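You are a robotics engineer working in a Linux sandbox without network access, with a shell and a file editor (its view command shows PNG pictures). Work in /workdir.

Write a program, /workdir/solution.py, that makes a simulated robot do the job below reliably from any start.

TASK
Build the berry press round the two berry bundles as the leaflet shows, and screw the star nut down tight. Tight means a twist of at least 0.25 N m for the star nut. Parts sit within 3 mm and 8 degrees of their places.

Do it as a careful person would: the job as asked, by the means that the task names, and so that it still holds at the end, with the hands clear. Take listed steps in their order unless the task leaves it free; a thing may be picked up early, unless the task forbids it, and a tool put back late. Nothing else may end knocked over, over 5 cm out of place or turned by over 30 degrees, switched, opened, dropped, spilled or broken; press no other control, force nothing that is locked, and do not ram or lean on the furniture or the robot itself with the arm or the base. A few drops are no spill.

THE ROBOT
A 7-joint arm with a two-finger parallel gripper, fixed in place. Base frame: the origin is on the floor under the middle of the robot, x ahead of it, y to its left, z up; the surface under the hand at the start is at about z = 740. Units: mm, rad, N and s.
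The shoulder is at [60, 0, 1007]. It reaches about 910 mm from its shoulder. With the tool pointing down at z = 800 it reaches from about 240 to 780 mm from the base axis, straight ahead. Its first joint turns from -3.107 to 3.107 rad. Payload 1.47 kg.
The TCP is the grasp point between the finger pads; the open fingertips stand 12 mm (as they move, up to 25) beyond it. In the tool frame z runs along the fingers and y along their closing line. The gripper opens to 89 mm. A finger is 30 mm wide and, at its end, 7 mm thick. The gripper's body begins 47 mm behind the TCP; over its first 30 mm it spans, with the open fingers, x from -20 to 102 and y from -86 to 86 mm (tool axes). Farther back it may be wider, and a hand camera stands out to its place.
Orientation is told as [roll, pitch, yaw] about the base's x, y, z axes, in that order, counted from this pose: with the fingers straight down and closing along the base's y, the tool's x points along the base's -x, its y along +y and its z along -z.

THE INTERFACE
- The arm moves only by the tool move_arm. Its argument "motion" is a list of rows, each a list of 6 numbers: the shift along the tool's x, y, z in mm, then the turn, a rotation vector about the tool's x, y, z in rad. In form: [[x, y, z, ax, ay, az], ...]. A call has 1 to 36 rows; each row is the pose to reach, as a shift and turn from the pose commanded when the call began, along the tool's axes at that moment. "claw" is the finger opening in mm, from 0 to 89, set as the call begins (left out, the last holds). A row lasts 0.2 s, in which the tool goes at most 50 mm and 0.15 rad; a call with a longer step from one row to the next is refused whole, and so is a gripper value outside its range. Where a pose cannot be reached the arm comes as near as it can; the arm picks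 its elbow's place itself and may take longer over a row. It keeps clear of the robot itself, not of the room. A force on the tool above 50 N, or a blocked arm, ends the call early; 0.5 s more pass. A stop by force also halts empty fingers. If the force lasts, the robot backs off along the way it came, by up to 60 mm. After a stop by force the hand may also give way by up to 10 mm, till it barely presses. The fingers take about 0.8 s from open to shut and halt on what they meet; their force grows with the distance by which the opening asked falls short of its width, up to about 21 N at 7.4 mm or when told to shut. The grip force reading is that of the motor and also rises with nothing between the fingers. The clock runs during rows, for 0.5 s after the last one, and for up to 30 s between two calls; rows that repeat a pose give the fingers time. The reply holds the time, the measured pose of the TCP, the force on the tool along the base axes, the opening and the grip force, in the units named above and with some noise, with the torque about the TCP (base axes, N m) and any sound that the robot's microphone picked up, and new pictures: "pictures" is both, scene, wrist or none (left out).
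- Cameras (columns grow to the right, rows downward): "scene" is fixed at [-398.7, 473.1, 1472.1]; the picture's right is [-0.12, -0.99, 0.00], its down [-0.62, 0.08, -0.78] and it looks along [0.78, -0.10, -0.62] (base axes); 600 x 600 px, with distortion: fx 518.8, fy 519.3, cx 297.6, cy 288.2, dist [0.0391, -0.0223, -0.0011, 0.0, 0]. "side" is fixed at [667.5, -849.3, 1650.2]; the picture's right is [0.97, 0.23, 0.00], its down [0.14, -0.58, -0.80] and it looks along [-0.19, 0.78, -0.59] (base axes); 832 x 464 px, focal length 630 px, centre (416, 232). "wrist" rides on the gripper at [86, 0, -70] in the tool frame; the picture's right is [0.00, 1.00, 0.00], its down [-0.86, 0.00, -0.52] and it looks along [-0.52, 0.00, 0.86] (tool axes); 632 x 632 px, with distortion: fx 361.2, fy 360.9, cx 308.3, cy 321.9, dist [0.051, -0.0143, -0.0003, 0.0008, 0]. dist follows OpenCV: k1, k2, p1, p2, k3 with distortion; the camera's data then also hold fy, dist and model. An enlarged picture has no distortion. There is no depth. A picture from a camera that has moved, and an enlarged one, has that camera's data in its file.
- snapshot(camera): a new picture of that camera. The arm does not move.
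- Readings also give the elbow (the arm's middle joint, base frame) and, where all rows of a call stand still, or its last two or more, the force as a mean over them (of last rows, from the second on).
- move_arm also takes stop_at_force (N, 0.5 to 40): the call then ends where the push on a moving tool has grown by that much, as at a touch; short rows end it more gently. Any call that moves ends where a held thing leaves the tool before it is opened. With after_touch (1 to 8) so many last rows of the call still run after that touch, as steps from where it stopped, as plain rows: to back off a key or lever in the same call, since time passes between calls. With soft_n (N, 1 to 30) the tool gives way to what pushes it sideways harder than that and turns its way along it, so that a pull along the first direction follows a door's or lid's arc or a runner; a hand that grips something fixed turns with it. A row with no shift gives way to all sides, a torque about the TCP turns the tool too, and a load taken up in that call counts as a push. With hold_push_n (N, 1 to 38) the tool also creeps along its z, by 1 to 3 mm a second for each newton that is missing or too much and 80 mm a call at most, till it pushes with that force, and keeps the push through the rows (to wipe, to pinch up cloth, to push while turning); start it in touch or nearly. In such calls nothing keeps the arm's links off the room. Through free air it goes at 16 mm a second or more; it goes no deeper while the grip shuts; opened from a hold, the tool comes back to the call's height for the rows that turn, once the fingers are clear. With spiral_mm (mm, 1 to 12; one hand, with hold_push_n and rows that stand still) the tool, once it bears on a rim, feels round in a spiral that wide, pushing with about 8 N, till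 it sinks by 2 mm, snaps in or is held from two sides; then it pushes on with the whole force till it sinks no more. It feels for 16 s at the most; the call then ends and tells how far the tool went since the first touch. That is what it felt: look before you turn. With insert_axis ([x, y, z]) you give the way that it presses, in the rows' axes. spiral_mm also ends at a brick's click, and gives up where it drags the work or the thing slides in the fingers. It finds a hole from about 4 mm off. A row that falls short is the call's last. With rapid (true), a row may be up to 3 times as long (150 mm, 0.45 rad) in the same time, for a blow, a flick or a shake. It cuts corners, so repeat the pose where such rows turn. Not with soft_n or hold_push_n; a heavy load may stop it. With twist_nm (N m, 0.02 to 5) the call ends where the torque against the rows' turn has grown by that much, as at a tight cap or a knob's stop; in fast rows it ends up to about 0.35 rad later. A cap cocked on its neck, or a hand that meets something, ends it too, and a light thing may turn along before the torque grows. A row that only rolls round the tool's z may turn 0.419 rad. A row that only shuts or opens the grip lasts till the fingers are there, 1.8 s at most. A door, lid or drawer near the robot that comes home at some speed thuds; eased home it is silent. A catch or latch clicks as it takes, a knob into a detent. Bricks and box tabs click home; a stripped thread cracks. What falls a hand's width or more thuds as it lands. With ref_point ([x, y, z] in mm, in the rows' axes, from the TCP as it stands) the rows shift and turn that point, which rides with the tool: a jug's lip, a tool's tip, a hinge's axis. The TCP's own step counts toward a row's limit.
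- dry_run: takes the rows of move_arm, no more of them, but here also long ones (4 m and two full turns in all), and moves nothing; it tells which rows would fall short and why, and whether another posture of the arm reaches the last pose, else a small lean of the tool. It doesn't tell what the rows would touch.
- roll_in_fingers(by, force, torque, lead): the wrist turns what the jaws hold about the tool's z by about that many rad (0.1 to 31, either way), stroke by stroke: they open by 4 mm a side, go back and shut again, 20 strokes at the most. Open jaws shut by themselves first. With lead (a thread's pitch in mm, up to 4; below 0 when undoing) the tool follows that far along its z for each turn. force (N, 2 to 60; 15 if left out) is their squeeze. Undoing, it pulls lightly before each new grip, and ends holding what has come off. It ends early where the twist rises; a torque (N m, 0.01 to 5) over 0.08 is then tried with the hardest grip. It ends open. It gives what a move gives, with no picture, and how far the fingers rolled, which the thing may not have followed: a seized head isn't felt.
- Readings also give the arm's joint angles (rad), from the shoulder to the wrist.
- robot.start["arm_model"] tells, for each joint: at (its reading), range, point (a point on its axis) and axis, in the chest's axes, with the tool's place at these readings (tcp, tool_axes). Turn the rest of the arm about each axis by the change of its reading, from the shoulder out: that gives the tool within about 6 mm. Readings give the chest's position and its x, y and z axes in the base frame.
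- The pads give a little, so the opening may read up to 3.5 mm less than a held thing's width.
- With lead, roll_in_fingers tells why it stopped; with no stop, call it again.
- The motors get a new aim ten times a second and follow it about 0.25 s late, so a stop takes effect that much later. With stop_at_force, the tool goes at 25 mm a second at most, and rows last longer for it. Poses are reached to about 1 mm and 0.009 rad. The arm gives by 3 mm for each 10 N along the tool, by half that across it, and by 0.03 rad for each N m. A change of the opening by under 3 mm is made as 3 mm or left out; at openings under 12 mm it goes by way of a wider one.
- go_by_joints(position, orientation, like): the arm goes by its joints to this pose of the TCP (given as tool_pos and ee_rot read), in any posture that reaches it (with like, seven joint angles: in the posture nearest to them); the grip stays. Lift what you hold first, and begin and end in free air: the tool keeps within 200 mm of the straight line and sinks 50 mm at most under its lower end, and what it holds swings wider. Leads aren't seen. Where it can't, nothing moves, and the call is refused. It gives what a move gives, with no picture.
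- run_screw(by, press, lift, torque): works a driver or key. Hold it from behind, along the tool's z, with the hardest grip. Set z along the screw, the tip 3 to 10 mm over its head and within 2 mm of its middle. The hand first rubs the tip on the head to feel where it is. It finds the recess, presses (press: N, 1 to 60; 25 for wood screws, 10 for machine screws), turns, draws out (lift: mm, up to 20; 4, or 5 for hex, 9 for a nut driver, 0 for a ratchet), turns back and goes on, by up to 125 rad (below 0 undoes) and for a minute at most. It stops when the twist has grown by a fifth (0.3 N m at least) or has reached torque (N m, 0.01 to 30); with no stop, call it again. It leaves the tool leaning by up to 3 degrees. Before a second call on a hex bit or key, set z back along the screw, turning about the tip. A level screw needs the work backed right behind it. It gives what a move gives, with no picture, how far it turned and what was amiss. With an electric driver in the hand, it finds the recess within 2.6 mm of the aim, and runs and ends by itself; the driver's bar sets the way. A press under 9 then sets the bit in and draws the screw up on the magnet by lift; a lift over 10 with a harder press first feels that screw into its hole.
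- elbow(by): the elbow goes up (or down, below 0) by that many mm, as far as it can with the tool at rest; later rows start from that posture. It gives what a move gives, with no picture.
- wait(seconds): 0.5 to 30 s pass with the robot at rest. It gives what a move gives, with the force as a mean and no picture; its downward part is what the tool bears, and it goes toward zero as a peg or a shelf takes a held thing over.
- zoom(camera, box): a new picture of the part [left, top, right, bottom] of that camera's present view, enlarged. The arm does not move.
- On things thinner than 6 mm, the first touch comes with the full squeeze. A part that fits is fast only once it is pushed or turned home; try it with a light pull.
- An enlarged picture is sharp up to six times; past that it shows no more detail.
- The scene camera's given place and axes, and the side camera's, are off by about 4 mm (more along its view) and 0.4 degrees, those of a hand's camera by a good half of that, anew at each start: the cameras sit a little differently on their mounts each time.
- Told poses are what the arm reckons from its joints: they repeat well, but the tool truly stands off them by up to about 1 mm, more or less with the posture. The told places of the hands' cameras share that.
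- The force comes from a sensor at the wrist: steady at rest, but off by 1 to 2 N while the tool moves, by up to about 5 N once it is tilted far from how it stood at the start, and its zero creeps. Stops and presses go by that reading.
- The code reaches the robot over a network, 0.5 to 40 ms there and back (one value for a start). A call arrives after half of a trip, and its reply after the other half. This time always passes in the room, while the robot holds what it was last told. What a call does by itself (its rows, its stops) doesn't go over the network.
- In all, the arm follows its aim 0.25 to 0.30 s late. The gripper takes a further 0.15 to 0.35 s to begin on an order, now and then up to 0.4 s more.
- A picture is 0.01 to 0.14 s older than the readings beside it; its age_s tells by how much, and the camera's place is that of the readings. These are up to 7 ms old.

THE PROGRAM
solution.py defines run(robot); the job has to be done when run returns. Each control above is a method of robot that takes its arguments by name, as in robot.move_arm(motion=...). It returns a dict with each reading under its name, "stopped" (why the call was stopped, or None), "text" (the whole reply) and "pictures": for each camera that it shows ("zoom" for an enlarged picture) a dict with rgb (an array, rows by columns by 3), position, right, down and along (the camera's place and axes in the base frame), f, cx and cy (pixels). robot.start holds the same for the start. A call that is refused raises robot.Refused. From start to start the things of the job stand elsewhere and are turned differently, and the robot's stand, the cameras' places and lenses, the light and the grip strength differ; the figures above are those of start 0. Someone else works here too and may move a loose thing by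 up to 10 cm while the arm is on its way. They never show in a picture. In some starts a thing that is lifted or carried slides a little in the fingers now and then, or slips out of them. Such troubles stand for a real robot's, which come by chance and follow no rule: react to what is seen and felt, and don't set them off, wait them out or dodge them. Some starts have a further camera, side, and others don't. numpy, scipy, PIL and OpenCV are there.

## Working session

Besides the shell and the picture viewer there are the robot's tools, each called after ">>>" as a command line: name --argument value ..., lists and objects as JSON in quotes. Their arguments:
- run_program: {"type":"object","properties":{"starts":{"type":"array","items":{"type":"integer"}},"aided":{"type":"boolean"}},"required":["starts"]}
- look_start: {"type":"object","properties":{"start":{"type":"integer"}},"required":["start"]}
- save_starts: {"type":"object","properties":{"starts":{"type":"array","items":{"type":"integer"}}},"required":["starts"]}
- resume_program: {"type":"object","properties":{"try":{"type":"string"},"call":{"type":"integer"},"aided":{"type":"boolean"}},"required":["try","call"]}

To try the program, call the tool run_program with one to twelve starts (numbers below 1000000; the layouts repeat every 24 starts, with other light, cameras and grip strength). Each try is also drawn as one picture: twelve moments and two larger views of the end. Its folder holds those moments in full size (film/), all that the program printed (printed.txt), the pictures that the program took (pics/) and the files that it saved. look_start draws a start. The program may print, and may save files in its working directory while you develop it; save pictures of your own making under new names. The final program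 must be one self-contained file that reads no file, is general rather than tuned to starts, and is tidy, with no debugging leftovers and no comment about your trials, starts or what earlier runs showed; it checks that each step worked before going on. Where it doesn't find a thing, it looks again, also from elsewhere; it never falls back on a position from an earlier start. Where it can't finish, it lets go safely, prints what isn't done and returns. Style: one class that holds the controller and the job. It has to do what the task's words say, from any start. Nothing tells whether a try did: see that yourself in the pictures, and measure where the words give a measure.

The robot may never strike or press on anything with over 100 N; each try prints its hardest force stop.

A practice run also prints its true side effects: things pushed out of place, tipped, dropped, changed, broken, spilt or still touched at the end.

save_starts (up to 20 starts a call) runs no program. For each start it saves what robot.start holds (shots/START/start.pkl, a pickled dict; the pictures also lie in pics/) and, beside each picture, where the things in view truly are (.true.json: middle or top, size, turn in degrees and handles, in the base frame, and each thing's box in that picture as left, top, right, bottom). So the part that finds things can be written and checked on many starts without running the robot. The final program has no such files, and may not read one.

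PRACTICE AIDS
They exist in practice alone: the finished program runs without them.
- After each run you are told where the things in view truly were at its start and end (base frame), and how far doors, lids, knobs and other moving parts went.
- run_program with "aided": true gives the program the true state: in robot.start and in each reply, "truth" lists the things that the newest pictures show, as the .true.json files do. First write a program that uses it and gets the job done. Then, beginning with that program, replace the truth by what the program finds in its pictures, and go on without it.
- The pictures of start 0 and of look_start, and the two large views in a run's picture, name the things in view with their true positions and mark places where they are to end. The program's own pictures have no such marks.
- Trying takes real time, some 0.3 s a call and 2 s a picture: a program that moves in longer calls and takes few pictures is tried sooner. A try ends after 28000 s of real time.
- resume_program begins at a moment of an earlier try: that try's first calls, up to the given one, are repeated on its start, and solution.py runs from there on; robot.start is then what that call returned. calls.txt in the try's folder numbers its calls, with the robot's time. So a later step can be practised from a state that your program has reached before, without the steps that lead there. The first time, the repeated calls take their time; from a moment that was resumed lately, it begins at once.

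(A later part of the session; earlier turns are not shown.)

>>> run_program --starts '[2,3,6,7,8,9,11,12,13,14,15,16]' --aided true

```text
start 2: the program ran to its end; ended at 918 s after 389 calls; force stops 0; side effects: none; picture: runs/016_start2/film.png
truly, at the start (base frame, mm): berry bundle middle [408.0, 277.0, 776.0], turned -170.0 degrees; berry bundle middle [335.0, 370.0, 776.0], turned 57.0 degrees; oak stave middle [152.0, 540.0, 798.0], turned -54.0 degrees; oak stave middle [178.0, 504.0, 798.0], turned -54.0 degrees; oak stave middle [204.0, 469.0, 798.0], turned -54.0 degrees; oak stave middle [230.0, 433.0, 798.0], turned -54.0 degrees; oak stave middle [256.0, 397.0, 798.0], turned -54.0 degrees; oak stave middle [563.0, 121.0, 798.0], turned -71.0 degrees; oak stave middle [577.0, 80.0, 798.0], turned -71.0 degrees; oak stave middle [592.0, 38.0, 798.0], turned -71.0 degrees; oak stave middle [606.0, -3.0, 798.0], turned -71.0 degrees; oak stave middle [620.0, -45.0, 798.0], turned -71.0 degrees; black hoop middle [431.0, 477.0, 747.0], turned 35.0 degrees; rimmed top hoop middle [736.0, 214.0, 748.0], turned 43.0 degrees; pressing plate middle [868.0, 128.0, 760.0], turned 79.0 degrees; pressing block middle [464.0, 170.0, 751.0], turned 95.0 degrees
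truly, at the end (base frame, mm): berry bundle middle [500.0, 321.0, 798.0], turned 134.0 degrees; berry bundle middle [533.0, 287.0, 798.0], turned -45.0 degrees; oak stave middle [568.0, 296.0, 812.0], turned 172.0 degrees; oak stave middle [465.0, 312.0, 812.0], turned 172.0 degrees; oak stave middle [479.0, 341.0, 812.0], turned -45.0 degrees; oak stave middle [508.0, 355.0, 812.0], turned -81.0 degrees; oak stave middle [540.0, 350.0, 812.0], turned -117.0 degrees; oak stave middle [470.0, 280.0, 812.0], turned 27.0 degrees; oak stave middle [492.0, 258.0, 812.0], turned 63.0 degrees; oak stave middle [524.0, 252.0, 812.0], turned -80.0 degrees; oak stave middle [553.0, 267.0, 812.0], turned -45.0 degrees; oak stave middle [563.0, 328.0, 812.0], turned 27.0 degrees; black hoop middle [516.0, 304.0, 787.0], turned -45.0 degrees; rimmed top hoop middle [517.0, 304.0, 857.0], turned 136.0 degrees; pressing plate middle [516.0, 304.0, 854.0], turned 121.0 degrees; pressing block middle [517.0, 304.0, 885.0], turned 135.0 degrees
DONE

start 3: the program ran to its end; ended at 950 s after 400 calls; force stops 0; side effects: none; picture: runs/016_start3/film.png
truly, at the start (base frame, mm): berry bundle middle [185.0, 579.0, 776.0], turned -123.0 degrees; berry bundle middle [523.0, 421.0, 776.0], turned 62.0 degrees; oak stave middle [232.0, 364.0, 798.0], turned -43.0 degrees; oak stave middle [264.0, 334.0, 798.0], turned -43.0 degrees; oak stave middle [296.0, 304.0, 798.0], turned -43.0 degrees; oak stave middle [329.0, 274.0, 798.0], turned -43.0 degrees; oak stave middle [361.0, 244.0, 798.0], turned -43.0 degrees; oak stave middle [578.0, 102.0, 798.0], turned -45.0 degrees; oak stave middle [609.0, 71.0, 798.0], turned -45.0 degrees; oak stave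 middle [640.0, 39.0, 798.0], turned -45.0 degrees; oak stave middle [671.0, 8.0, 798.0], turned -45.0 degrees; oak stave middle [701.0, -23.0, 798.0], turned -45.0 degrees; black hoop middle [358.0, 503.0, 747.0], turned -25.0 degrees; rimmed top hoop middle [707.0, 200.0, 748.0], turned -118.0 degrees; pressing plate middle [849.0, 125.0, 760.0], turned 50.0 degrees; pressing block middle [164.0, 485.0, 751.0], turned -150.0 degrees
truly, at the end (base frame, mm): berry bundle middle [500.0, 322.0, 798.0], turned 135.0 degrees; berry bundle middle [533.0, 288.0, 798.0], turned -46.0 degrees; oak stave middle [470.0, 281.0, 812.0], turned -153.0 degrees; oak stave middle [465.0, 312.0, 812.0], turned -9.0 degrees; oak stave middle [508.0, 355.0, 812.0], turned -81.0 degrees; oak stave middle [540.0, 350.0, 812.0], turned -117.0 degrees; oak stave middle [480.0, 341.0, 812.0], turned -45.0 degrees; oak stave middle [493.0, 257.0, 812.0], turned 64.0 degrees; oak stave middle [525.0, 253.0, 812.0], turned 99.0 degrees; oak stave middle [553.0, 267.0, 812.0], turned -46.0 degrees; oak stave middle [567.0, 296.0, 812.0], turned -9.0 degrees; oak stave middle [563.0, 327.0, 812.0], turned 26.0 degrees; black hoop middle [516.0, 305.0, 787.0], turned -45.0 degrees; rimmed top hoop middle [517.0, 304.0, 857.0], turned -45.0 degrees; pressing plate middle [516.0, 304.0, 854.0], turned 63.0 degrees; pressing block middle [516.0, 304.0, 885.0], turned -45.0 degrees
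DONE

start 6: the program ran to its end; ended at 1130 s after 498 calls; force stops 0; side effects: none; picture: runs/016_start6/film.png
truly, at the start (base frame, mm): berry bundle middle [495.0, 646.0, 776.0], turned -18.0 degrees; berry bundle middle [256.0, 610.0, 776.0], turned -73.0 degrees; oak stave middle [207.0, 521.0, 798.0], turned -63.0 degrees; oak stave middle [227.0, 482.0, 798.0], turned -63.0 degrees; oak stave middle [248.0, 443.0, 798.0], turned -63.0 degrees; oak stave middle [268.0, 404.0, 798.0], turned -63.0 degrees; oak stave middle [288.0, 365.0, 798.0], turned -63.0 degrees; oak stave middle [610.0, 0.0, 798.0], turned -50.0 degrees; oak stave middle [638.0, -34.0, 798.0], turned -50.0 degrees; oak stave middle [666.0, -67.0, 798.0], turned -50.0 degrees; oak stave middle [694.0, -101.0, 798.0], turned -50.0 degrees; oak stave middle [722.0, -135.0, 798.0], turned -50.0 degrees; black hoop middle [476.0, 454.0, 747.0], turned -55.0 degrees; rimmed top hoop middle [688.0, 192.0, 748.0], turned -138.0 degrees; pressing plate middle [762.0, 51.0, 760.0], turned -73.0 degrees; pressing block middle [390.0, 234.0, 751.0], turned -172.0 degrees
truly, at the end (base frame, mm): berry bundle middle [568.0, 252.0, 798.0], turned -46.0 degrees; berry bundle middle [535.0, 285.0, 798.0], turned 134.0 degrees; oak stave middle [506.0, 245.0, 812.0], turned -152.0 degrees; oak stave middle [501.0, 276.0, 812.0], turned 171.0 degrees; oak stave middle [515.0, 305.0, 812.0], turned -45.0 degrees; oak stave middle [543.0, 320.0, 812.0], turned -80.0 degrees; oak stave middle [575.0, 315.0, 812.0], turned -118.0 degrees; oak stave middle [528.0, 223.0, 812.0], turned 62.0 degrees; oak stave middle [559.0, 217.0, 812.0], turned 99.0 degrees; oak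 stave middle [588.0, 232.0, 812.0], turned -45.0 degrees; oak stave middle [603.0, 260.0, 812.0], turned -9.0 degrees; oak stave middle [598.0, 292.0, 812.0], turned 27.0 degrees; black hoop middle [552.0, 268.0, 787.0], turned -45.0 degrees; rimmed top hoop middle [553.0, 269.0, 857.0], turned -46.0 degrees; pressing plate middle [552.0, 269.0, 854.0], turned -55.0 degrees; pressing block middle [552.0, 269.0, 885.0], turned 136.0 degrees
DONE

start 7: the program ran to its end; ended at 1105 s after 467 calls; force stops 0; side effects: none; picture: runs/016_start7/film.png
truly, at the start (base frame, mm): berry bundle middle [183.0, 357.0, 776.0], turned -4.0 degrees; berry bundle middle [558.0, 474.0, 776.0], turned 67.0 degrees; oak stave middle [131.0, 536.0, 798.0], turned -36.0 degrees; oak stave middle [167.0, 511.0, 798.0], turned -36.0 degrees; oak stave middle [203.0, 485.0, 798.0], turned -36.0 degrees; oak stave middle [238.0, 459.0, 798.0], turned -36.0 degrees; oak stave middle [274.0, 434.0, 798.0], turned -36.0 degrees; oak stave middle [433.0, 135.0, 798.0], turned -27.0 degrees; oak stave middle [473.0, 115.0, 798.0], turned -27.0 degrees; oak stave middle [512.0, 95.0, 798.0], turned -27.0 degrees; oak stave middle [551.0, 75.0, 798.0], turned -27.0 degrees; oak stave middle [590.0, 55.0, 798.0], turned -27.0 degrees; black hoop middle [426.0, 564.0, 747.0], turned 143.0 degrees; rimmed top hoop middle [639.0, 251.0, 748.0], turned -7.0 degrees; pressing plate middle [715.0, 14.0, 760.0], turned -107.0 degrees; pressing block middle [113.0, 441.0, 751.0], turned -67.0 degrees
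truly, at the end (base frame, mm): berry bundle middle [464.0, 356.0, 798.0], turned 135.0 degrees; berry bundle middle [498.0, 322.0, 798.0], turned -46.0 degrees; oak stave middle [528.0, 363.0, 812.0], turned -153.0 degrees; oak stave middle [518.0, 303.0, 812.0], turned 135.0 degrees; oak stave middle [489.0, 288.0, 812.0], turned 100.0 degrees; oak stave middle [435.0, 316.0, 812.0], turned 27.0 degrees; oak stave middle [430.0, 347.0, 812.0], turned -9.0 degrees; oak stave middle [504.0, 386.0, 812.0], turned 63.0 degrees; oak stave middle [472.0, 390.0, 812.0], turned -81.0 degrees; oak stave middle [444.0, 376.0, 812.0], turned 135.0 degrees; oak stave middle [458.0, 293.0, 812.0], turned 63.0 degrees; oak stave middle [532.0, 331.0, 812.0], turned -9.0 degrees; black hoop middle [481.0, 340.0, 787.0], turned 135.0 degrees; rimmed top hoop middle [481.0, 338.0, 857.0], turned -45.0 degrees; pressing plate middle [480.0, 339.0, 854.0], turned -73.0 degrees; pressing block middle [481.0, 340.0, 885.0], turned -46.0 degrees
DONE

start 8: the program ran to its end; ended at 859 s after 367 calls; force stops 0; side effects: none; picture: runs/016_start8/film.png
truly, at the start (base frame, mm): berry bundle middle [171.0, 344.0, 776.0], turned 59.0 degrees; berry bundle middle [113.0, 598.0, 776.0], turned -39.0 degrees; oak stave middle [172.0, 463.0, 798.0], turned -48.0 degrees; oak stave middle [201.0, 430.0, 798.0], turned -48.0 degrees; oak stave middle [230.0, 397.0, 798.0], turned -48.0 degrees; oak stave middle [260.0, 365.0, 798.0], turned -48.0 degrees; oak stave middle [289.0, 332.0, 798.0], turned -48.0 degrees; oak stave middle [525.0, 60.0, 798.0], turned -45.0 degrees; oak stave middle [557.0, 29.0, 798.0], turned -45.0 degrees; oak stave middle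 [588.0, -3.0, 798.0], turned -45.0 degrees; oak stave middle [619.0, -34.0, 798.0], turned -45.0 degrees; oak stave middle [650.0, -65.0, 798.0], turned -45.0 degrees; black hoop middle [428.0, 426.0, 747.0], turned -167.0 degrees; rimmed top hoop middle [730.0, 195.0, 748.0], turned 45.0 degrees; pressing plate middle [862.0, 110.0, 760.0], turned -68.0 degrees; pressing block middle [347.0, 273.0, 751.0], turned -178.0 degrees
truly, at the end (base frame, mm): berry bundle middle [500.0, 321.0, 798.0], turned 135.0 degrees; berry bundle middle [533.0, 287.0, 798.0], turned -45.0 degrees; oak stave middle [493.0, 257.0, 812.0], turned 63.0 degrees; oak stave middle [465.0, 312.0, 812.0], turned -9.0 degrees; oak stave middle [479.0, 341.0, 812.0], turned -45.0 degrees; oak stave middle [508.0, 356.0, 812.0], turned -82.0 degrees; oak stave middle [539.0, 350.0, 812.0], turned -118.0 degrees; oak stave middle [471.0, 280.0, 812.0], turned 27.0 degrees; oak stave middle [525.0, 253.0, 812.0], turned 100.0 degrees; oak stave middle [553.0, 267.0, 812.0], turned -45.0 degrees; oak stave middle [567.0, 295.0, 812.0], turned -8.0 degrees; oak stave middle [561.0, 327.0, 812.0], turned 27.0 degrees; black hoop middle [516.0, 304.0, 787.0], turned 135.0 degrees; rimmed top hoop middle [515.0, 303.0, 857.0], turned 135.0 degrees; pressing plate middle [516.0, 303.0, 854.0], turned -46.0 degrees; pressing block middle [517.0, 304.0, 885.0], turned 135.0 degrees
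DONE

start 9: the program ran to its end; ended at 929 s after 393 calls; force stops 0; side effects: none; picture: runs/016_start9/film.png
truly, at the start (base frame, mm): berry bundle middle [284.0, 240.0, 776.0], turned -113.0 degrees; berry bundle middle [134.0, 454.0, 776.0], turned -77.0 degrees; oak stave middle [230.0, 430.0, 798.0], turned -51.0 degrees; oak stave middle [258.0, 396.0, 798.0], turned -51.0 degrees; oak stave middle [286.0, 362.0, 798.0], turned -51.0 degrees; oak stave middle [314.0, 328.0, 798.0], turned -51.0 degrees; oak stave middle [342.0, 294.0, 798.0], turned -51.0 degrees; oak stave middle [606.0, 42.0, 798.0], turned -43.0 degrees; oak stave middle [638.0, 12.0, 798.0], turned -43.0 degrees; oak stave middle [670.0, -18.0, 798.0], turned -43.0 degrees; oak stave middle [703.0, -48.0, 798.0], turned -43.0 degrees; oak stave middle [735.0, -78.0, 798.0], turned -43.0 degrees; black hoop middle [491.0, 461.0, 747.0], turned 38.0 degrees; rimmed top hoop middle [744.0, 111.0, 748.0], turned 36.0 degrees; pressing plate middle [836.0, -35.0, 760.0], turned -79.0 degrees; pressing block middle [465.0, 151.0, 751.0], turned -11.0 degrees
truly, at the end (base frame, mm): berry bundle middle [568.0, 251.0, 798.0], turned -45.0 degrees; berry bundle middle [535.0, 286.0, 798.0], turned 135.0 degrees; oak stave middle [506.0, 245.0, 812.0], turned -152.0 degrees; oak stave middle [500.0, 277.0, 812.0], turned -8.0 degrees; oak stave middle [515.0, 305.0, 812.0], turned -45.0 degrees; oak stave middle [543.0, 320.0, 812.0], turned -81.0 degrees; oak stave middle [575.0, 315.0, 812.0], turned -117.0 degrees; oak stave middle [528.0, 223.0, 812.0], turned 62.0 degrees; oak stave middle [559.0, 217.0, 812.0], turned 99.0 degrees; oak stave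 middle [588.0, 231.0, 812.0], turned -45.0 degrees; oak stave middle [603.0, 261.0, 812.0], turned -9.0 degrees; oak stave middle [598.0, 292.0, 812.0], turned 26.0 degrees; black hoop middle [553.0, 269.0, 787.0], turned -45.0 degrees; rimmed top hoop middle [551.0, 268.0, 857.0], turned 135.0 degrees; pressing plate middle [552.0, 269.0, 854.0], turned -50.0 degrees; pressing block middle [552.0, 269.0, 885.0], turned -45.0 degrees
DONE

start 11: the program ran to its end; ended at 1533 s after 651 calls; force stops 0; side effects: none; picture: runs/016_start11/film.png
truly, at the start (base frame, mm): berry bundle middle [253.0, 343.0, 776.0], turned -143.0 degrees; berry bundle middle [226.0, 494.0, 776.0], turned -120.0 degrees; oak stave middle [319.0, 374.0, 798.0], turned -47.0 degrees; oak stave middle [349.0, 342.0, 798.0], turned -47.0 degrees; oak stave middle [378.0, 310.0, 798.0], turned -47.0 degrees; oak stave middle [408.0, 277.0, 798.0], turned -47.0 degrees; oak stave middle [438.0, 245.0, 798.0], turned -47.0 degrees; oak stave middle [662.0, 6.0, 798.0], turned -45.0 degrees; oak stave middle [693.0, -25.0, 798.0], turned -45.0 degrees; oak stave middle [724.0, -56.0, 798.0], turned -45.0 degrees; oak stave middle [756.0, -87.0, 798.0], turned -45.0 degrees; oak stave middle [787.0, -118.0, 798.0], turned -45.0 degrees; black hoop middle [487.0, 543.0, 747.0], turned 53.0 degrees; rimmed top hoop middle [732.0, 92.0, 748.0], turned 136.0 degrees; pressing plate middle [870.0, -17.0, 760.0], turned 160.0 degrees; pressing block middle [528.0, 4.0, 751.0], turned -52.0 degrees
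truly, at the end (base frame, mm): berry bundle middle [605.0, 216.0, 798.0], turned 135.0 degrees; berry bundle middle [639.0, 181.0, 798.0], turned -46.0 degrees; oak stave middle [576.0, 174.0, 812.0], turned -153.0 degrees; oak stave middle [586.0, 235.0, 812.0], turned -45.0 degrees; oak stave middle [646.0, 244.0, 812.0], turned -117.0 degrees; oak stave middle [614.0, 249.0, 812.0], turned 99.0 degrees; oak stave middle [571.0, 206.0, 812.0], turned -9.0 degrees; oak stave middle [599.0, 152.0, 812.0], turned -117.0 degrees; oak stave middle [630.0, 146.0, 812.0], turned -81.0 degrees; oak stave middle [659.0, 161.0, 812.0], turned -45.0 degrees; oak stave middle [673.0, 190.0, 812.0], turned -9.0 degrees; oak stave middle [669.0, 221.0, 812.0], turned 27.0 degrees; black hoop middle [623.0, 198.0, 787.0], turned 135.0 degrees; rimmed top hoop middle [725.0, 91.0, 748.0], turned 133.0 degrees; pressing plate middle [870.0, -17.0, 760.0], turned 160.0 degrees; pressing block middle [528.0, 4.0, 751.0], turned -52.0 degrees
FAILED RuntimeError('the top hoop does not go into its place')

start 12: the program ran to its end; ended at 897 s after 381 calls; force stops 0; side effects: none; picture: runs/016_start12/film.png
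truly, at the start (base frame, mm): berry bundle middle [406.0, 672.0, 776.0], turned -57.0 degrees; berry bundle middle [194.0, 543.0, 776.0], turned -139.0 degrees; oak stave middle [277.0, 455.0, 798.0], turned -30.0 degrees; oak stave middle [315.0, 434.0, 798.0], turned -30.0 degrees; oak stave middle [353.0, 412.0, 798.0], turned -30.0 degrees; oak stave middle [391.0, 390.0, 798.0], turned -30.0 degrees; oak stave middle [430.0, 368.0, 798.0], turned -30.0 degrees; oak stave middle [585.0, 136.0, 798.0], turned -38.0 degrees; oak stave middle [619.0, 108.0, 798.0], turned -38.0 degrees; oak stave middle [654.0, 81.0, 798.0], turned -38.0 degrees; oak stave middle [689.0, 54.0, 798.0], turned -38.0 degrees; oak stave middle [723.0, 27.0, 798.0], turned -38.0 degrees; black hoop middle [527.0, 500.0, 747.0], turned 59.0 degrees; rimmed top hoop middle [833.0, 154.0, 748.0], turned -121.0 degrees; pressing plate middle [895.0, -48.0, 760.0], turned 52.0 degrees; pressing block middle [599.0, 29.0, 751.0], turned 139.0 degrees
truly, at the end (base frame, mm): berry bundle middle [604.0, 287.0, 798.0], turned -46.0 degrees; berry bundle middle [570.0, 322.0, 798.0], turned 135.0 degrees; oak stave middle [578.0, 355.0, 812.0], turned -81.0 degrees; oak stave middle [610.0, 350.0, 812.0], turned -117.0 degrees; oak stave middle [550.0, 340.0, 812.0], turned -45.0 degrees; oak stave middle [536.0, 312.0, 812.0], turned -10.0 degrees; oak stave middle [540.0, 280.0, 812.0], turned 27.0 degrees; oak stave middle [564.0, 257.0, 812.0], turned 63.0 degrees; oak stave middle [595.0, 252.0, 812.0], turned 99.0 degrees; oak stave middle [624.0, 267.0, 812.0], turned -45.0 degrees; oak stave middle [639.0, 296.0, 812.0], turned -9.0 degrees; oak stave middle [633.0, 327.0,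 812.0], turned 27.0 degrees; black hoop middle [587.0, 303.0, 787.0], turned 135.0 degrees; rimmed top hoop middle [588.0, 303.0, 857.0], turned -45.0 degrees; pressing plate middle [588.0, 304.0, 854.0], turned 70.0 degrees; pressing block middle [587.0, 303.0, 885.0], turned 135.0 degrees
DONE

start 13: the program ran to its end; ended at 945 s after 419 calls; force stops 0; side effects: none; picture: runs/016_start13/film.png
truly, at the start (base frame, mm): berry bundle middle [130.0, 500.0, 776.0], turned 164.0 degrees; berry bundle middle [443.0, 699.0, 776.0], turned 48.0 degrees; oak stave middle [238.0, 446.0, 798.0], turned -37.0 degrees; oak stave middle [273.0, 419.0, 798.0], turned -37.0 degrees; oak stave middle [308.0, 393.0, 798.0], turned -37.0 degrees; oak stave middle [343.0, 366.0, 798.0], turned -37.0 degrees; oak stave middle [378.0, 339.0, 798.0], turned -37.0 degrees; oak stave middle [510.0, 178.0, 798.0], turned -40.0 degrees; oak stave middle [544.0, 150.0, 798.0], turned -40.0 degrees; oak stave middle [578.0, 122.0, 798.0], turned -40.0 degrees; oak stave middle [612.0, 94.0, 798.0], turned -40.0 degrees; oak stave middle [646.0, 66.0, 798.0], turned -40.0 degrees; black hoop middle [236.0, 681.0, 747.0], turned -79.0 degrees; rimmed top hoop middle [695.0, 257.0, 748.0], turned 101.0 degrees; pressing plate middle [759.0, 29.0, 760.0], turned -102.0 degrees; pressing block middle [432.0, 579.0, 751.0], turned -177.0 degrees
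truly, at the end (base frame, mm): berry bundle middle [500.0, 391.0, 798.0], turned 135.0 degrees; berry bundle middle [532.0, 358.0, 798.0], turned -45.0 degrees; oak stave middle [470.0, 351.0, 812.0], turned 27.0 degrees; oak stave middle [465.0, 382.0, 812.0], turned -9.0 degrees; oak stave middle [508.0, 426.0, 812.0], turned 100.0 degrees; oak stave middle [540.0, 421.0, 812.0], turned -117.0 degrees; oak stave middle [480.0, 411.0, 812.0], turned -45.0 degrees; oak stave middle [493.0, 328.0, 812.0], turned 64.0 degrees; oak stave middle [525.0, 324.0, 812.0], turned 99.0 degrees; oak stave middle [553.0, 337.0, 812.0], turned -45.0 degrees; oak stave middle [568.0, 366.0, 812.0], turned -9.0 degrees; oak stave middle [562.0, 398.0, 812.0], turned 26.0 degrees; black hoop middle [516.0, 375.0, 787.0], turned -46.0 degrees; rimmed top hoop middle [516.0, 374.0, 857.0], turned 135.0 degrees; pressing plate middle [516.0, 374.0, 854.0], turned -69.0 degrees; pressing block middle [516.0, 375.0, 885.0], turned 135.0 degrees
DONE

start 14: the program ran to its end; ended at 895 s after 374 calls; force stops 0; side effects: none; picture: runs/016_start14/film.png
truly, at the start (base frame, mm): berry bundle middle [206.0, 592.0, 776.0], turned 127.0 degrees; berry bundle middle [93.0, 543.0, 776.0], turned -171.0 degrees; oak stave middle [142.0, 368.0, 798.0], turned -27.0 degrees; oak stave middle [181.0, 348.0, 798.0], turned -27.0 degrees; oak stave middle [220.0, 328.0, 798.0], turned -27.0 degrees; oak stave middle [259.0, 308.0, 798.0], turned -27.0 degrees; oak stave middle [298.0, 288.0, 798.0], turned -27.0 degrees; oak stave middle [564.0, 25.0, 798.0], turned -42.0 degrees; oak stave middle [597.0, -5.0, 798.0], turned -42.0 degrees; oak stave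 middle [629.0, -34.0, 798.0], turned -42.0 degrees; oak stave middle [662.0, -64.0, 798.0], turned -42.0 degrees; oak stave middle [694.0, -93.0, 798.0], turned -42.0 degrees; black hoop middle [350.0, 471.0, 747.0], turned 36.0 degrees; rimmed top hoop middle [654.0, 178.0, 748.0], turned 28.0 degrees; pressing plate middle [854.0, -48.0, 760.0], turned -153.0 degrees; pressing block middle [495.0, 81.0, 751.0], turned -106.0 degrees
truly, at the end (base frame, mm): berry bundle middle [498.0, 253.0, 798.0], turned -45.0 degrees; berry bundle middle [465.0, 286.0, 798.0], turned 135.0 degrees; oak stave middle [434.0, 245.0, 812.0], turned -153.0 degrees; oak stave middle [444.0, 305.0, 812.0], turned -45.0 degrees; oak stave middle [504.0, 315.0, 812.0], turned -116.0 degrees; oak stave middle [472.0, 320.0, 812.0], turned -81.0 degrees; oak stave middle [430.0, 276.0, 812.0], turned -9.0 degrees; oak stave middle [458.0, 222.0, 812.0], turned 62.0 degrees; oak stave middle [489.0, 219.0, 812.0], turned 99.0 degrees; oak stave middle [517.0, 232.0, 812.0], turned -45.0 degrees; oak stave middle [532.0, 260.0, 812.0], turned -10.0 degrees; oak stave middle [527.0, 293.0, 812.0], turned 27.0 degrees; black hoop middle [479.0, 269.0, 787.0], turned -45.0 degrees; rimmed top hoop middle [480.0, 268.0, 857.0], turned -45.0 degrees; pressing plate middle [480.0, 269.0, 854.0], turned -100.0 degrees; pressing block middle [481.0, 269.0, 885.0], turned -45.0 degrees
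DONE

start 15: the program ran to its end; ended at 978 s after 431 calls; force stops 0; side effects: none; picture: runs/016_start15/film.png
truly, at the start (base frame, mm): berry bundle middle [713.0, 18.0, 776.0], turned 59.0 degrees; berry bundle middle [679.0, 367.0, 776.0], turned 1.0 degrees; oak stave middle [486.0, 339.0, 798.0], turned -105.0 degrees; oak stave middle [475.0, 297.0, 798.0], turned -105.0 degrees; oak stave middle [463.0, 254.0, 798.0], turned -105.0 degrees; oak stave middle [452.0, 212.0, 798.0], turned -105.0 degrees; oak stave middle [440.0, 169.0, 798.0], turned -105.0 degrees; oak stave middle [516.0, -247.0, 798.0], turned -91.0 degrees; oak stave middle [515.0, -291.0, 798.0], turned -91.0 degrees; oak stave middle [514.0, -335.0, 798.0], turned -91.0 degrees; oak stave middle [513.0, -379.0, 798.0], turned -91.0 degrees; oak stave middle [512.0, -423.0, 798.0], turned -91.0 degrees; black hoop middle [658.0, 152.0, 747.0], turned -176.0 degrees; rimmed top hoop middle [674.0, -201.0, 748.0], turned -151.0 degrees; pressing plate middle [634.0, -450.0, 760.0], turned -165.0 degrees; pressing block middle [479.0, 65.0, 751.0], turned 119.0 degrees
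truly, at the end (base frame, mm): berry bundle middle [630.0, -26.0, 798.0], turned 90.0 degrees; berry bundle middle [630.0, -73.0, 798.0], turned -89.0 degrees; oak stave middle [600.0, -92.0, 812.0], turned -126.0 degrees; oak stave middle [599.0, -8.0, 812.0], turned 127.0 degrees; oak stave middle [630.0, 2.0, 812.0], turned 90.0 degrees; oak stave middle [661.0, -8.0, 812.0], turned -126.0 degrees; oak stave middle [680.0, -34.0, 812.0], turned -162.0 degrees; oak stave middle [581.0, -34.0, 812.0], turned -18.0 degrees; oak stave middle [581.0, -66.0, 812.0], turned 18.0 degrees; oak stave middle [630.0, -102.0, 812.0], turned -91.0 degrees; oak stave middle [660.0, -92.0, 812.0], turned -55.0 degrees; oak stave middle [679.0, -66.0, 812.0], turned -18.0 degrees; black hoop middle [631.0, -49.0, 787.0], turned 90.0 degrees; rimmed top hoop middle [630.0, -50.0, 857.0], turned -91.0 degrees; pressing plate middle [630.0, -50.0, 854.0], turned -126.0 degrees; pressing block middle [631.0, -50.0, 885.0], turned 90.0 degrees
DONE

start 16: the program ran to its end; ended at 588 s after 284 calls; force stops 0; side effects: none; picture: runs/016_start16/film.png
truly, at the start (base frame, mm): berry bundle middle [227.0, 690.0, 776.0], turned 3.0 degrees; berry bundle middle [405.0, 653.0, 776.0], turned -33.0 degrees; oak stave middle [165.0, 378.0, 798.0], turned -25.0 degrees; oak stave middle [205.0, 360.0, 798.0], turned -25.0 degrees; oak stave middle [244.0, 341.0, 798.0], turned -25.0 degrees; oak stave middle [284.0, 322.0, 798.0], turned -25.0 degrees; oak stave middle [324.0, 304.0, 798.0], turned -25.0 degrees; oak stave middle [499.0, 87.0, 798.0], turned -40.0 degrees; oak stave middle [532.0, 59.0, 798.0], turned -40.0 degrees; oak stave middle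 [566.0, 31.0, 798.0], turned -40.0 degrees; oak stave middle [600.0, 2.0, 798.0], turned -40.0 degrees; oak stave middle [634.0, -26.0, 798.0], turned -40.0 degrees; black hoop middle [379.0, 446.0, 747.0], turned -131.0 degrees; rimmed top hoop middle [726.0, 114.0, 748.0], turned -80.0 degrees; pressing plate middle [777.0, -93.0, 760.0], turned -68.0 degrees; pressing block middle [396.0, 151.0, 751.0], turned 65.0 degrees
truly, at the end (base frame, mm): berry bundle middle [499.0, 321.0, 798.0], turned 135.0 degrees; berry bundle middle [533.0, 287.0, 798.0], turned -46.0 degrees; oak stave middle [464.0, 313.0, 812.0], turned -9.0 degrees; oak stave middle [508.0, 356.0, 812.0], turned -81.0 degrees; oak stave middle [540.0, 350.0, 812.0], turned -117.0 degrees; oak stave middle [479.0, 340.0, 812.0], turned -45.0 degrees; oak stave middle [470.0, 280.0, 812.0], turned 26.0 degrees; oak stave middle [493.0, 257.0, 812.0], turned 63.0 degrees; oak stave middle [524.0, 252.0, 812.0], turned 99.0 degrees; oak stave middle [553.0, 267.0, 812.0], turned -45.0 degrees; oak stave middle [567.0, 295.0, 812.0], turned -10.0 degrees; oak stave middle [562.0, 327.0, 812.0], turned 27.0 degrees; black hoop middle [379.0, 446.0, 747.0], turned -131.0 degrees; rimmed top hoop middle [726.0, 114.0, 748.0], turned -80.0 degrees; pressing plate middle [777.0, -93.0, 760.0], turned -68.0 degrees; pressing block middle [396.0, 151.0, 751.0], turned 65.0 degrees
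FAILED RuntimeError('the black hoop cannot be gripped')
```

```bash
cd /workdir && python dev/ev.py 016 14 | cut -c1-150
```

```text
--- 016_start2 4 t916
#278 t545 inspect top hoop =0.64 share=0.92 <737 213 740 y42 t0> | err [1.25 -1.46 0.18] yaw -1 tilt 0/0
#311 STOP move_arm touch row 9 [0.1, 0.0, -0.7]
#315 STOP move_arm touch row 8 [-0.2, -0.3, -0.1]
#319 STOP move_arm touch row 25 [3.5, -0.8, -1.7]
--- 016_start3 5 t948
#277 t535 inspect top hoop =0.58 share=0.93 <707 200 739 y61 t0> | err [0.13 -0.02 -0.40] yaw -1 tilt 0/0
#286 t553 found top hoop =0.69 share=0.92 <707 200 738 y-118 t1> | err [-0.25 0.20 -1.20] yaw 0 tilt 0/1
#321 STOP move_arm touch row 7 [-0.5, 0.6, -0.7]
#325 STOP move_arm touch row 7 [-1.8, 0.2, 0.7]
#329 STOP move_arm touch row 23 [0.9, 1.5, -1.5]
--- 016_start6 13 t1128
#34 t68 plan bundle plan=[<0 0 71 y-90 t16> 28.60 None 0.00 1.91]
#278 t534 held black hoop =0.90 slid=[-0.3 0.0 4.8 | 0.1 -3.3 0.2] | err [-0.49 -0.13 2.25] yaw -0 tilt 1/3
#312 t623 inspect top hoop =0.57 share=0.93 <688 193 739 y41 t0> | err [0.18 1.07 -0.18] yaw -1 tilt 0/0
#321 t635 found top hoop =0.71 share=0.92 <688 193 738 y-139 t0> | err [0.14 0.97 -1.28] yaw -1 tilt 0/0
#333 t661 inspect top hoop =0.67 share=0.91 <689 194 740 y-138 t1> | err [-0.03 0.64 0.61] yaw 1 tilt 0/1
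#345 t679 inspect top hoop =0.55 share=0.91 <688 194 740 y-138 t0> | err [0.27 -0.21 0.09] yaw 1 tilt 0/0
#353 t690 found top hoop =0.76 share=0.89 <688 194 739 y41 t1> | err [0.38 0.32 -0.17] yaw 0 tilt 0/1
#365 t715 inspect top hoop =0.65 share=0.90 <689 196 740 y-139 t0> | err [0.11 0.65 0.44] yaw 1 tilt 0/0
#369 STOP move_arm touch row 10 [0.9, -1.0, 0.0]
#372 t726 inspect top hoop =0.14 share=-0.64 <676 195 740 y-140 t0> | err [-77.57 6.44 0.86] yaw -0 tilt 0/0
#381 t742 found top hoop =0.75 share=0.90 <754 190 739 y-140 t1> | err [0.19 1.06 -0.47] yaw -0 tilt 0/1
#439 STOP move_arm touch row 12 [0.2, -1.6, -0.8]
#461 t902 plan nut plan=[<2 0 31 y180 t10> 43 None 0.00 2.66]
--- 016_start7 12 t1103
#14 t23 surveyed black hoop score=0.09 <1198 349 740 y78 t0> | err [771.85 -215.11 0.00] yaw -65 tilt 0/0
#24 t49 found black hoop =0.66 share=0.58 <625 800 778 y99 t41> | err [195.58 232.80 25.32] yaw -44 tilt 0/139
#47 t90 plan bundle plan=[<0 0 68 y180 t0> 56 None 0.00 1.07]
#71 REFUSED go_by_joints it found no way there; nothing moved
#224 REFUSED go_by_joints it found no way there; nothing moved
#311 t638 found black hoop =0.52 share=0.76 <624 780 788 y-93 t39> | err [195.33 212.94 35.53] yaw -56 tilt 0/141
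#321 t661 found black hoop =0.49 share=0.71 <633 774 770 y104 t41> | err [210.16 213.61 28.34] yaw -39 tilt 0/41
#335 t684 found black hoop =0.76 share=0.70 <426 564 753 y-37 t0> | err [0.23 0.12 -0.91] yaw 0 tilt 0/180
#360 t744 inspect top hoop =0.69 share=0.96 <639 251 738 y-7 t0> | err [0.33 0.20 -1.05] yaw 0 tilt 0/0
#396 STOP move_arm touch row 9 [0.0, -0.1, -1.1]
#400 STOP move_arm touch row 8 [-0.6, -0.4, -0.8]
#429 t872 plan nut plan=[<3 0 31 y180 t16> 43 None 0.00 3.23]
--- 016_start8 6 t857
#265 t509 held black hoop =0.84 slid=[-1.2 -0.8 0.9 | -0.6 8.1 -0.2] | err [-0.23 -0.02 -1.37] yaw 0 tilt 7/8
#278 t532 inspect top hoop =0.65 share=0.91 <730 194 738 y44 t0> | err [-0.29 -0.93 -1.73] yaw -1 tilt 0/0
#283 t537 confirm top hoop =0.46 mean=0.60 | err [-0.29 -0.80 -2.23] yaw 0 tilt 0/1
#313 STOP move_arm touch row 8 [-0.3, 0.6, -1.3]
#317 STOP move_arm touch row 8 [-1.0, 0.1, -1.5]
#343 t653 plan nut plan=None
--- 016_start9 5 t927
#16 t34 plan bundle plan=[<-0 0 74 y-0 t16> 56 None 0.00 3.14]
#200 t388 held stave =0.95 slid=[5.5 0.0 7.8 | -0.5 -2.5 -0.1] | err [0.64 -0.60 -0.95] yaw -1 tilt 3/3
#211 t417 confirm stave =0.37 mean=0.67 | err [0.48 -0.50 0.31] yaw -0 tilt 0/0
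#295 t578 inspect top hoop =0.67 share=0.94 <744 111 739 y37 t0> | err [-0.18 -0.42 -0.24] yaw 1 tilt 0/0
#354 t693 plan nut plan=[<-3 0 31 y180 t16> 43 None 0.00 3.86]
--- 016_start11 50 t1530
#16 t32 plan bundle plan=[<0 0 71 y-90 t10> 28.60 None 0.00 2.09]
#220 REFUSED go_by_joints it found no way there; nothing moved
#316 t676 plan black hoop plan=[<0 61 28 y-0 t0> 4.89 None 0.00 7.06]
#355 t761 inspect top hoop =0.60 share=0.95 <732 92 739 y135 t0> | err [0.42 0.46 -0.54] yaw -1 tilt 0/0
#362 STOP move_arm stopped in row 12: the held thing left the tool [0.0, -0.4, -1.5]
#371 t792 found top hoop =0.75 share=0.90 <726 90 739 y-47 t1> | err [0.24 0.65 -0.71] yaw 1 tilt 0/1
#373 t804 inspect top hoop =0.58 share=0.92 <726 89 740 y-47 t1> | err [0.42 0.26 0.07] yaw 1 tilt 0/1
#381 t818 found top hoop =0.75 share=0.91 <726 89 738 y132 t1> | err [0.13 0.03 -1.43] yaw -0 tilt 0/1
#389 STOP move_arm stopped in row 9: the held thing left the tool [-0.3, -0.1, -0.3]
#398 t862 found top hoop =0.75 share=0.92 <725 89 739 y-49 t1> | err [0.22 1.10 -0.99] yaw 0 tilt 0/1
#400 t876 inspect top hoop =0.57 share=0.93 <725 89 739 y-48 t0> | err [0.16 0.91 -0.04] yaw 1 tilt 0/0
#408 t892 found top hoop =0.76 share=0.91 <725 89 739 y-49 t0> | err [0.13 0.96 -0.93] yaw 0 tilt 0/0
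#416 STOP move_arm stopped in row 10: the held thing left the tool [-0.2, -0.3, -0.3]
#425 t934 found top hoop =0.73 share=0.92 <725 90 738 y132 t1> | err [0.34 0.19 -1.00] yaw -0 tilt 0/1
--- 016_start12 4 t896
#270 STOP move_arm touch row 31 [0.2, -0.1, -1.7]
#275 t519 inspect black hoop =0.64 share=-0.23 <587 305 781 y-45 t2> | err [0.02 1.45 1.07] yaw -0 tilt 0/2
#277 t522 inspect top hoop =0.68 share=0.96 <834 154 739 y59 t0> | err [0.52 0.31 -0.61] yaw -0 tilt 0/0
#277 t522 plan top hoop plan=[<44 34 31 y132 t16> 15.80 None 0.00 9.23]
--- 016_start13 8 t944
#14 t23 surveyed black hoop score=0.03 <1176 437 740 y3 t0> | err [940.15 -243.73 0.00] yaw 82 tilt 0/0
#24 t44 found black hoop =0.49 share=-0.90 <793 920 750 y-22 t4> | err [556.64 239.35 9.84] yaw 57 tilt 0/4
#38 t68 found black hoop =0.80 share=0.70 <235 680 739 y101 t0> | err [-0.50 -0.61 -1.50] yaw -0 tilt 0/0
#61 t111 plan bundle plan=[<2 0 68 y180 t22> 56 None 0.00 2.47]
#315 t601 inspect top hoop =0.67 share=0.86 <696 256 740 y101 t0> | err [1.09 -1.16 0.06] yaw 0 tilt 0/0
#339 t647 inspect plate =0.98 share=0.96 <760 26 740 y43 t0> | err [0.63 -3.32 -0.39] yaw -35 tilt 0/0
#342 t661 confirm plate =0.54 mean=0.65 | err [1.08 -2.79 2.71] yaw 55 tilt 0/0
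#379 t715 plan nut plan=[<-2 0 31 y180 t10> 43 None 0.00 3.14]
--- 016_start14 5 t893
#222 t438 held stave =0.90 slid=[-0.4 -0.4 1.4 | -0.1 0.8 -0.0] | err [-0.01 0.15 2.52] yaw -1 tilt 1/1
#275 t531 inspect top hoop =0.65 share=0.91 <653 178 739 y28 t0> | err [-1.00 0.05 -0.61] yaw -0 tilt 0/0
#279 STOP move_arm touch row 10 [0.1, 0.7, 1.2]
#282 t542 inspect top hoop =0.07 share=-0.71 <641 166 742 y-129 t1> | err [-91.00 -50.05 2.04] yaw 25 tilt 0/1
#291 t560 found top hoop =0.65 share=0.91 <732 216 739 y27 t0> | err [-0.02 -0.39 -0.33] yaw 1 tilt 0/0
--- 016_start15 8 t976
#36 t66 plan bundle plan=[<1 0 68 y180 t10> 56 None 0.00 1.64]
#200 t384 held stave =0.93 slid=[4.2 0.2 6.6 | -0.8 -2.1 -0.7] | err [-0.27 -0.93 -0.09] yaw -1 tilt 3/2
#221 t426 held stave =0.93 slid=[2.5 0.5 4.8 | -0.1 -1.3 0.0] | err [0.26 -1.63 -0.00] yaw -1 tilt 2/1
#297 STOP move_arm touch row 10 [-0.4, -0.5, 1.7]
#300 t560 inspect black hoop =0.13 share=-0.87 <646 141 742 y27 t2> | err [-42.26 -84.29 1.69] yaw 33 tilt 0/2
#309 t573 found black hoop =0.73 share=0.72 <689 224 754 y174 t1> | err [1.02 -0.73 -0.12] yaw 0 tilt 0/179
#332 t630 inspect top hoop =0.65 share=0.92 <674 -201 738 y30 t0> | err [-0.01 -0.03 -1.44] yaw 1 tilt 0/0
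#394 t749 plan nut plan=[<-2 0 31 y180 t10> 43 None 0.00 2.32]
--- 016_start16 6 t588
#26 REFUSED go_by_joints it found no way there; nothing moved
#48 t119 plan bundle plan=[<0 0 71 y90 t10> 28.60 None 0.00 1.43]
#282 t558 plan black hoop plan=None
#284 t588 plan black hoop plan=None
raise RuntimeError(f'the {part.kind} cannot be gripped')
RuntimeError: the black hoop cannot be gripped
```

```bash
cd /workdir && awk '/== .* top hoop/,0' runs/016_start11/trace.txt | cut -c1-170 | head -42; grep -h -A3 "plan top hoop" runs/01[56]*/trace.txt | grep "plan top\|gripped" | cut -c1-120 | awk '{print $3,$6,$7,$8,$9,$10,$11,$12,$13,$14}' | paste - - | head -50
```

```text
== #353 top hoop cpu 177
#355 t761 inspect top hoop quality=0.60 share=0.95 <732 92 739 y135 t0> | err [0.42 0.46 -0.54] yaw -1 tilt 0/0
#355 t761 plan top hoop plan=[<-29 47 32 y32 t0> 15.80 base 8.10 5.77]
#357 t763 confirm top hoop quality=0.77 mean=0.66 | err [0.08 0.11 0.03] yaw -0 tilt 0/0
#360 t767 confirm top hoop quality=0.88 mean=0.76 | err [0.21 0.19 0.10] yaw -0 tilt 0/0
#361 t768 gripped top hoop width=15.80 opening=15.20 force=27.90
  #362 STOP move_arm stopped in row 12: the held thing left the tool; the commanded pose is now the measured one [0.0, -0.4, -1.5]
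#371 t792 found top hoop quality=0.75 share=0.90 <726 90 739 y-47 t1> | err [0.24 0.65 -0.71] yaw 1 tilt 0/1
#373 t804 inspect top hoop quality=0.58 share=0.92 <726 89 740 y-47 t1> | err [0.42 0.26 0.07] yaw 1 tilt 0/1
#381 t818 found top hoop quality=0.75 share=0.91 <726 89 738 y132 t1> | err [0.13 0.03 -1.43] yaw -0 tilt 0/1
#381 t818 plan top hoop plan=[<-29 47 32 y32 t0> 15.80 base 8.10 5.93]
#384 t833 confirm top hoop quality=0.78 mean=0.76 | err [0.13 0.05 -0.88] yaw -0 tilt 0/0
#387 t837 confirm top hoop quality=0.79 mean=0.75 | err [0.16 0.06 -0.36] yaw -0 tilt 0/1
#388 t840 gripped top hoop width=15.80 opening=15.20 force=27.70
  #389 STOP move_arm stopped in row 9: the held thing left the tool; the commanded pose is now the measured one [-0.3, -0.1, -0.3]
#398 t862 found top hoop quality=0.75 share=0.92 <725 89 739 y-49 t1> | err [0.22 1.10 -0.99] yaw 0 tilt 0/1
#400 t876 inspect top hoop quality=0.57 share=0.93 <725 89 739 y-48 t0> | err [0.16 0.91 -0.04] yaw 1 tilt 0/0
#408 t892 found top hoop quality=0.76 share=0.91 <725 89 739 y-49 t0> | err [0.13 0.96 -0.93] yaw 0 tilt 0/0
#408 t892 plan top hoop plan=[<-29 47 32 y32 t0> 15.80 base 8.10 5.93]
#411 t908 confirm top hoop quality=0.71 mean=0.75 | err [0.04 0.87 -0.69] yaw 0 tilt 0/1
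#414 t912 confirm top hoop quality=0.82 mean=0.76 | err [0.00 0.51 -0.24] yaw 0 tilt 0/0
#415 t913 gripped top hoop width=15.80 opening=15.20 force=27.90
  #416 STOP move_arm stopped in row 10: the held thing left the tool; the commanded pose is now the measured one [-0.2, -0.3, -0.3]
#425 t934 found top hoop quality=0.73 share=0.92 <725 90 738 y132 t1> | err [0.34 0.19 -1.00] yaw -0 tilt 0/1
#427 t948 inspect top hoop quality=0.58 share=0.94 <725 90 740 y132 t1> | err [0.33 -0.20 0.24] yaw 0 tilt 0/1
#435 t962 found top hoop quality=0.74 share=0.91 <725 90 738 y-49 t1> | err [0.18 -0.37 -1.05] yaw -1 tilt 0/1
#435 t962 plan top hoop plan=[<-29 47 32 y32 t0> 15.80 base 8.10 5.93]
#438 t980 confirm top hoop quality=0.81 mean=0.76 | err [0.18 -0.33 -0.79] yaw -1 tilt 0/1
#441 t984 confirm top hoop quality=0.76 mean=0.75 | err [0.19 -0.26 -0.35] yaw -1 tilt 0/1
#442 t986 gripped top hoop width=15.80 opening=15.20 force=28.40
  #443 STOP move_arm stopped in row 9: the held thing left the tool; the commanded pose is now the measured one [-0.3, -0.2, 0.0]
#452 t1007 found top hoop quality=0.70 share=0.91 <725 90 739 y-48 t1> | err [0.19 -0.08 -0.89] yaw 0 tilt 0/1
#454 t1019 inspect top hoop quality=0.60 share=0.94 <725 90 739 y-47 t1> | err [0.20 0.32 -0.02] yaw 1 tilt 0/1
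#462 t1033 found top hoop quality=0.74 share=0.91 <725 90 739 y-48 t0> | err [0.38 0.40 -0.98] yaw -0 tilt 0/0
#462 t1033 plan top hoop plan=[<-29 47 32 y32 t0> 15.80 base 8.10 5.93]
#465 t1049 confirm top hoop quality=0.59 mean=0.72 | err [0.26 0.33 -0.62] yaw -0 tilt 0/0
#468 t1053 confirm top hoop quality=0.79 mean=0.74 | err [0.12 -0.17 -0.02] yaw -0 tilt 0/0
#469 t1055 gripped top hoop width=15.80 opening=15.20 force=28.00
  #470 STOP move_arm stopped in row 10: the held thing left the tool; the commanded pose is now the measured one [-0.1, -0.6, -1.0]
#479 t1075 found top hoop quality=0.73 share=0.91 <725 90 738 y133 t2> | err [0.20 0.15 -1.29] yaw 1 tilt 0/2
#481 t1088 inspect top hoop quality=0.59 share=0.92 <726 90 740 y133 t2> | err [0.38 0.07 0.28] yaw 1 tilt 0/2
#489 t1104 found top hoop quality=0.77 share=0.92 <725 90 738 y132 t0> | err [0.35 0.40 -1.09] yaw 0 tilt 0/0
plan plan=[<-29 47 32 y-148 t0> 15.80 base 8.10 5.75]	gripped width=15.80 opening=15.10 force=27.90      
plan plan=[<-29 47 32 y-148 t0> 15.80 base 8.10 5.90]	gripped width=15.80 opening=15.20 force=28.10      
plan plan=[<-29 47 32 y32 t0> 15.80 base 8.10 5.90]	gripped width=15.80 opening=15.20 force=27.50      
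plan plan=[<-29 47 32 y32 t0> 15.80 base 8.10 5.77]	gripped width=15.80 opening=15.20 force=27.90      
plan plan=[<-29 47 32 y32 t0> 15.80 base 8.10 5.93]	gripped width=15.80 opening=15.20 force=27.70      
plan plan=[<-29 47 32 y32 t0> 15.80 base 8.10 5.93]	gripped width=15.80 opening=15.20 force=27.90      
plan plan=[<-29 47 32 y32 t0> 15.80 base 8.10 5.93]	gripped width=15.80 opening=15.20 force=28.40      
plan plan=[<-29 47 32 y32 t0> 15.80 base 8.10 5.93]	gripped width=15.80 opening=15.20 force=28.00      
plan plan=[<-29 47 32 y32 t0> 15.80 base 8.10 5.93]	gripped width=15.80 opening=15.20 force=27.70      
plan plan=[<-29 47 32 y32 t0> 15.80 base 8.10 5.93]	gripped width=15.80 opening=15.60 force=27.70      
plan plan=[<-29 47 32 y32 t0> 15.80 base 8.10 5.93]	gripped width=15.80 opening=15.20 force=28.10      
plan plan=[<-29 47 32 y32 t0> 15.80 base 8.10 5.93]	gripped width=15.80 opening=15.20 force=27.80      
plan plan=[<-29 47 32 y32 t0> 15.80 base 8.10 5.94]	gripped width=15.80 opening=15.20 force=28.10      
plan plan=[<-29 47 32 y32 t0> 15.80 base 8.10 5.93]	gripped width=15.80 opening=15.20 force=28.20      
plan plan=[<-29 47 32 y32 t0> 15.80 base 8.10 5.86]	gripped width=15.80 opening=15.20 force=28.00      
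plan plan=[<44 34 31 y132 t16> 15.80 None 0.00 9.23]	gripped width=15.80 opening=15.40 force=27.50      
plan plan=[<-29 47 32 y-148 t0> 15.80 base 8.10 5.96]	gripped width=15.80 opening=15.40 force=28.50      
plan plan=[<-29 47 32 y-148 t0> 15.80 base 8.10 5.74]	gripped width=15.80 opening=15.10 force=27.30      
plan plan=[<-29 47 32 y-148 t0> 15.80 base 8.10 5.88]	plan plan=[<-29 47 32 y32 t0> 15.80 base 8.10 6.13]
gripped width=15.80 opening=15.20 force=28.00      	plan plan=[<-29 47 32 y-148 t0> 15.80 base 8.10 5.80]
gripped width=15.80 opening=15.20 force=28.40      	plan plan=[<-29 47 32 y-148 t0> 15.80 base 8.10 5.96]
gripped width=15.80 opening=15.20 force=27.60      	plan plan=[<-29 47 32 y-148 t0> 15.80 base 8.10 5.82]
gripped width=15.80 opening=15.20 force=27.90      	plan plan=[<-29 47 32 y32 t0> 15.80 base 8.10 5.88]
gripped width=15.80 opening=15.20 force=28.30      	plan plan=[<-29 47 32 y-148 t0> 15.80 base 8.10 6.14]
gripped width=15.80 opening=15.20 force=28.00      	plan plan=[<-15 53 32 y16 t0> 15.80 base 8.10 6.23]
gripped width=15.80 opening=15.20 force=27.70      	plan plan=[<15 53 32 y164 t0> 15.80 base 8.10 6.45]
plan plan=[<-15 53 32 y-164 t0> 15.80 base 8.10 6.27]	gripped width=15.80 opening=15.20 force=27.40      
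plan plan=[<-29 47 32 y-148 t0> 15.80 base 8.10 5.94]	gripped width=15.80 opening=15.20 force=28.10      
plan plan=[<-29 47 32 y32 t0> 15.80 base 8.10 5.85]	gripped width=15.80 opening=15.20 force=27.90      
plan plan=[<-29 47 32 y-148 t0> 15.80 base 8.10 5.97]	gripped width=15.80 opening=15.10 force=28.40      
```

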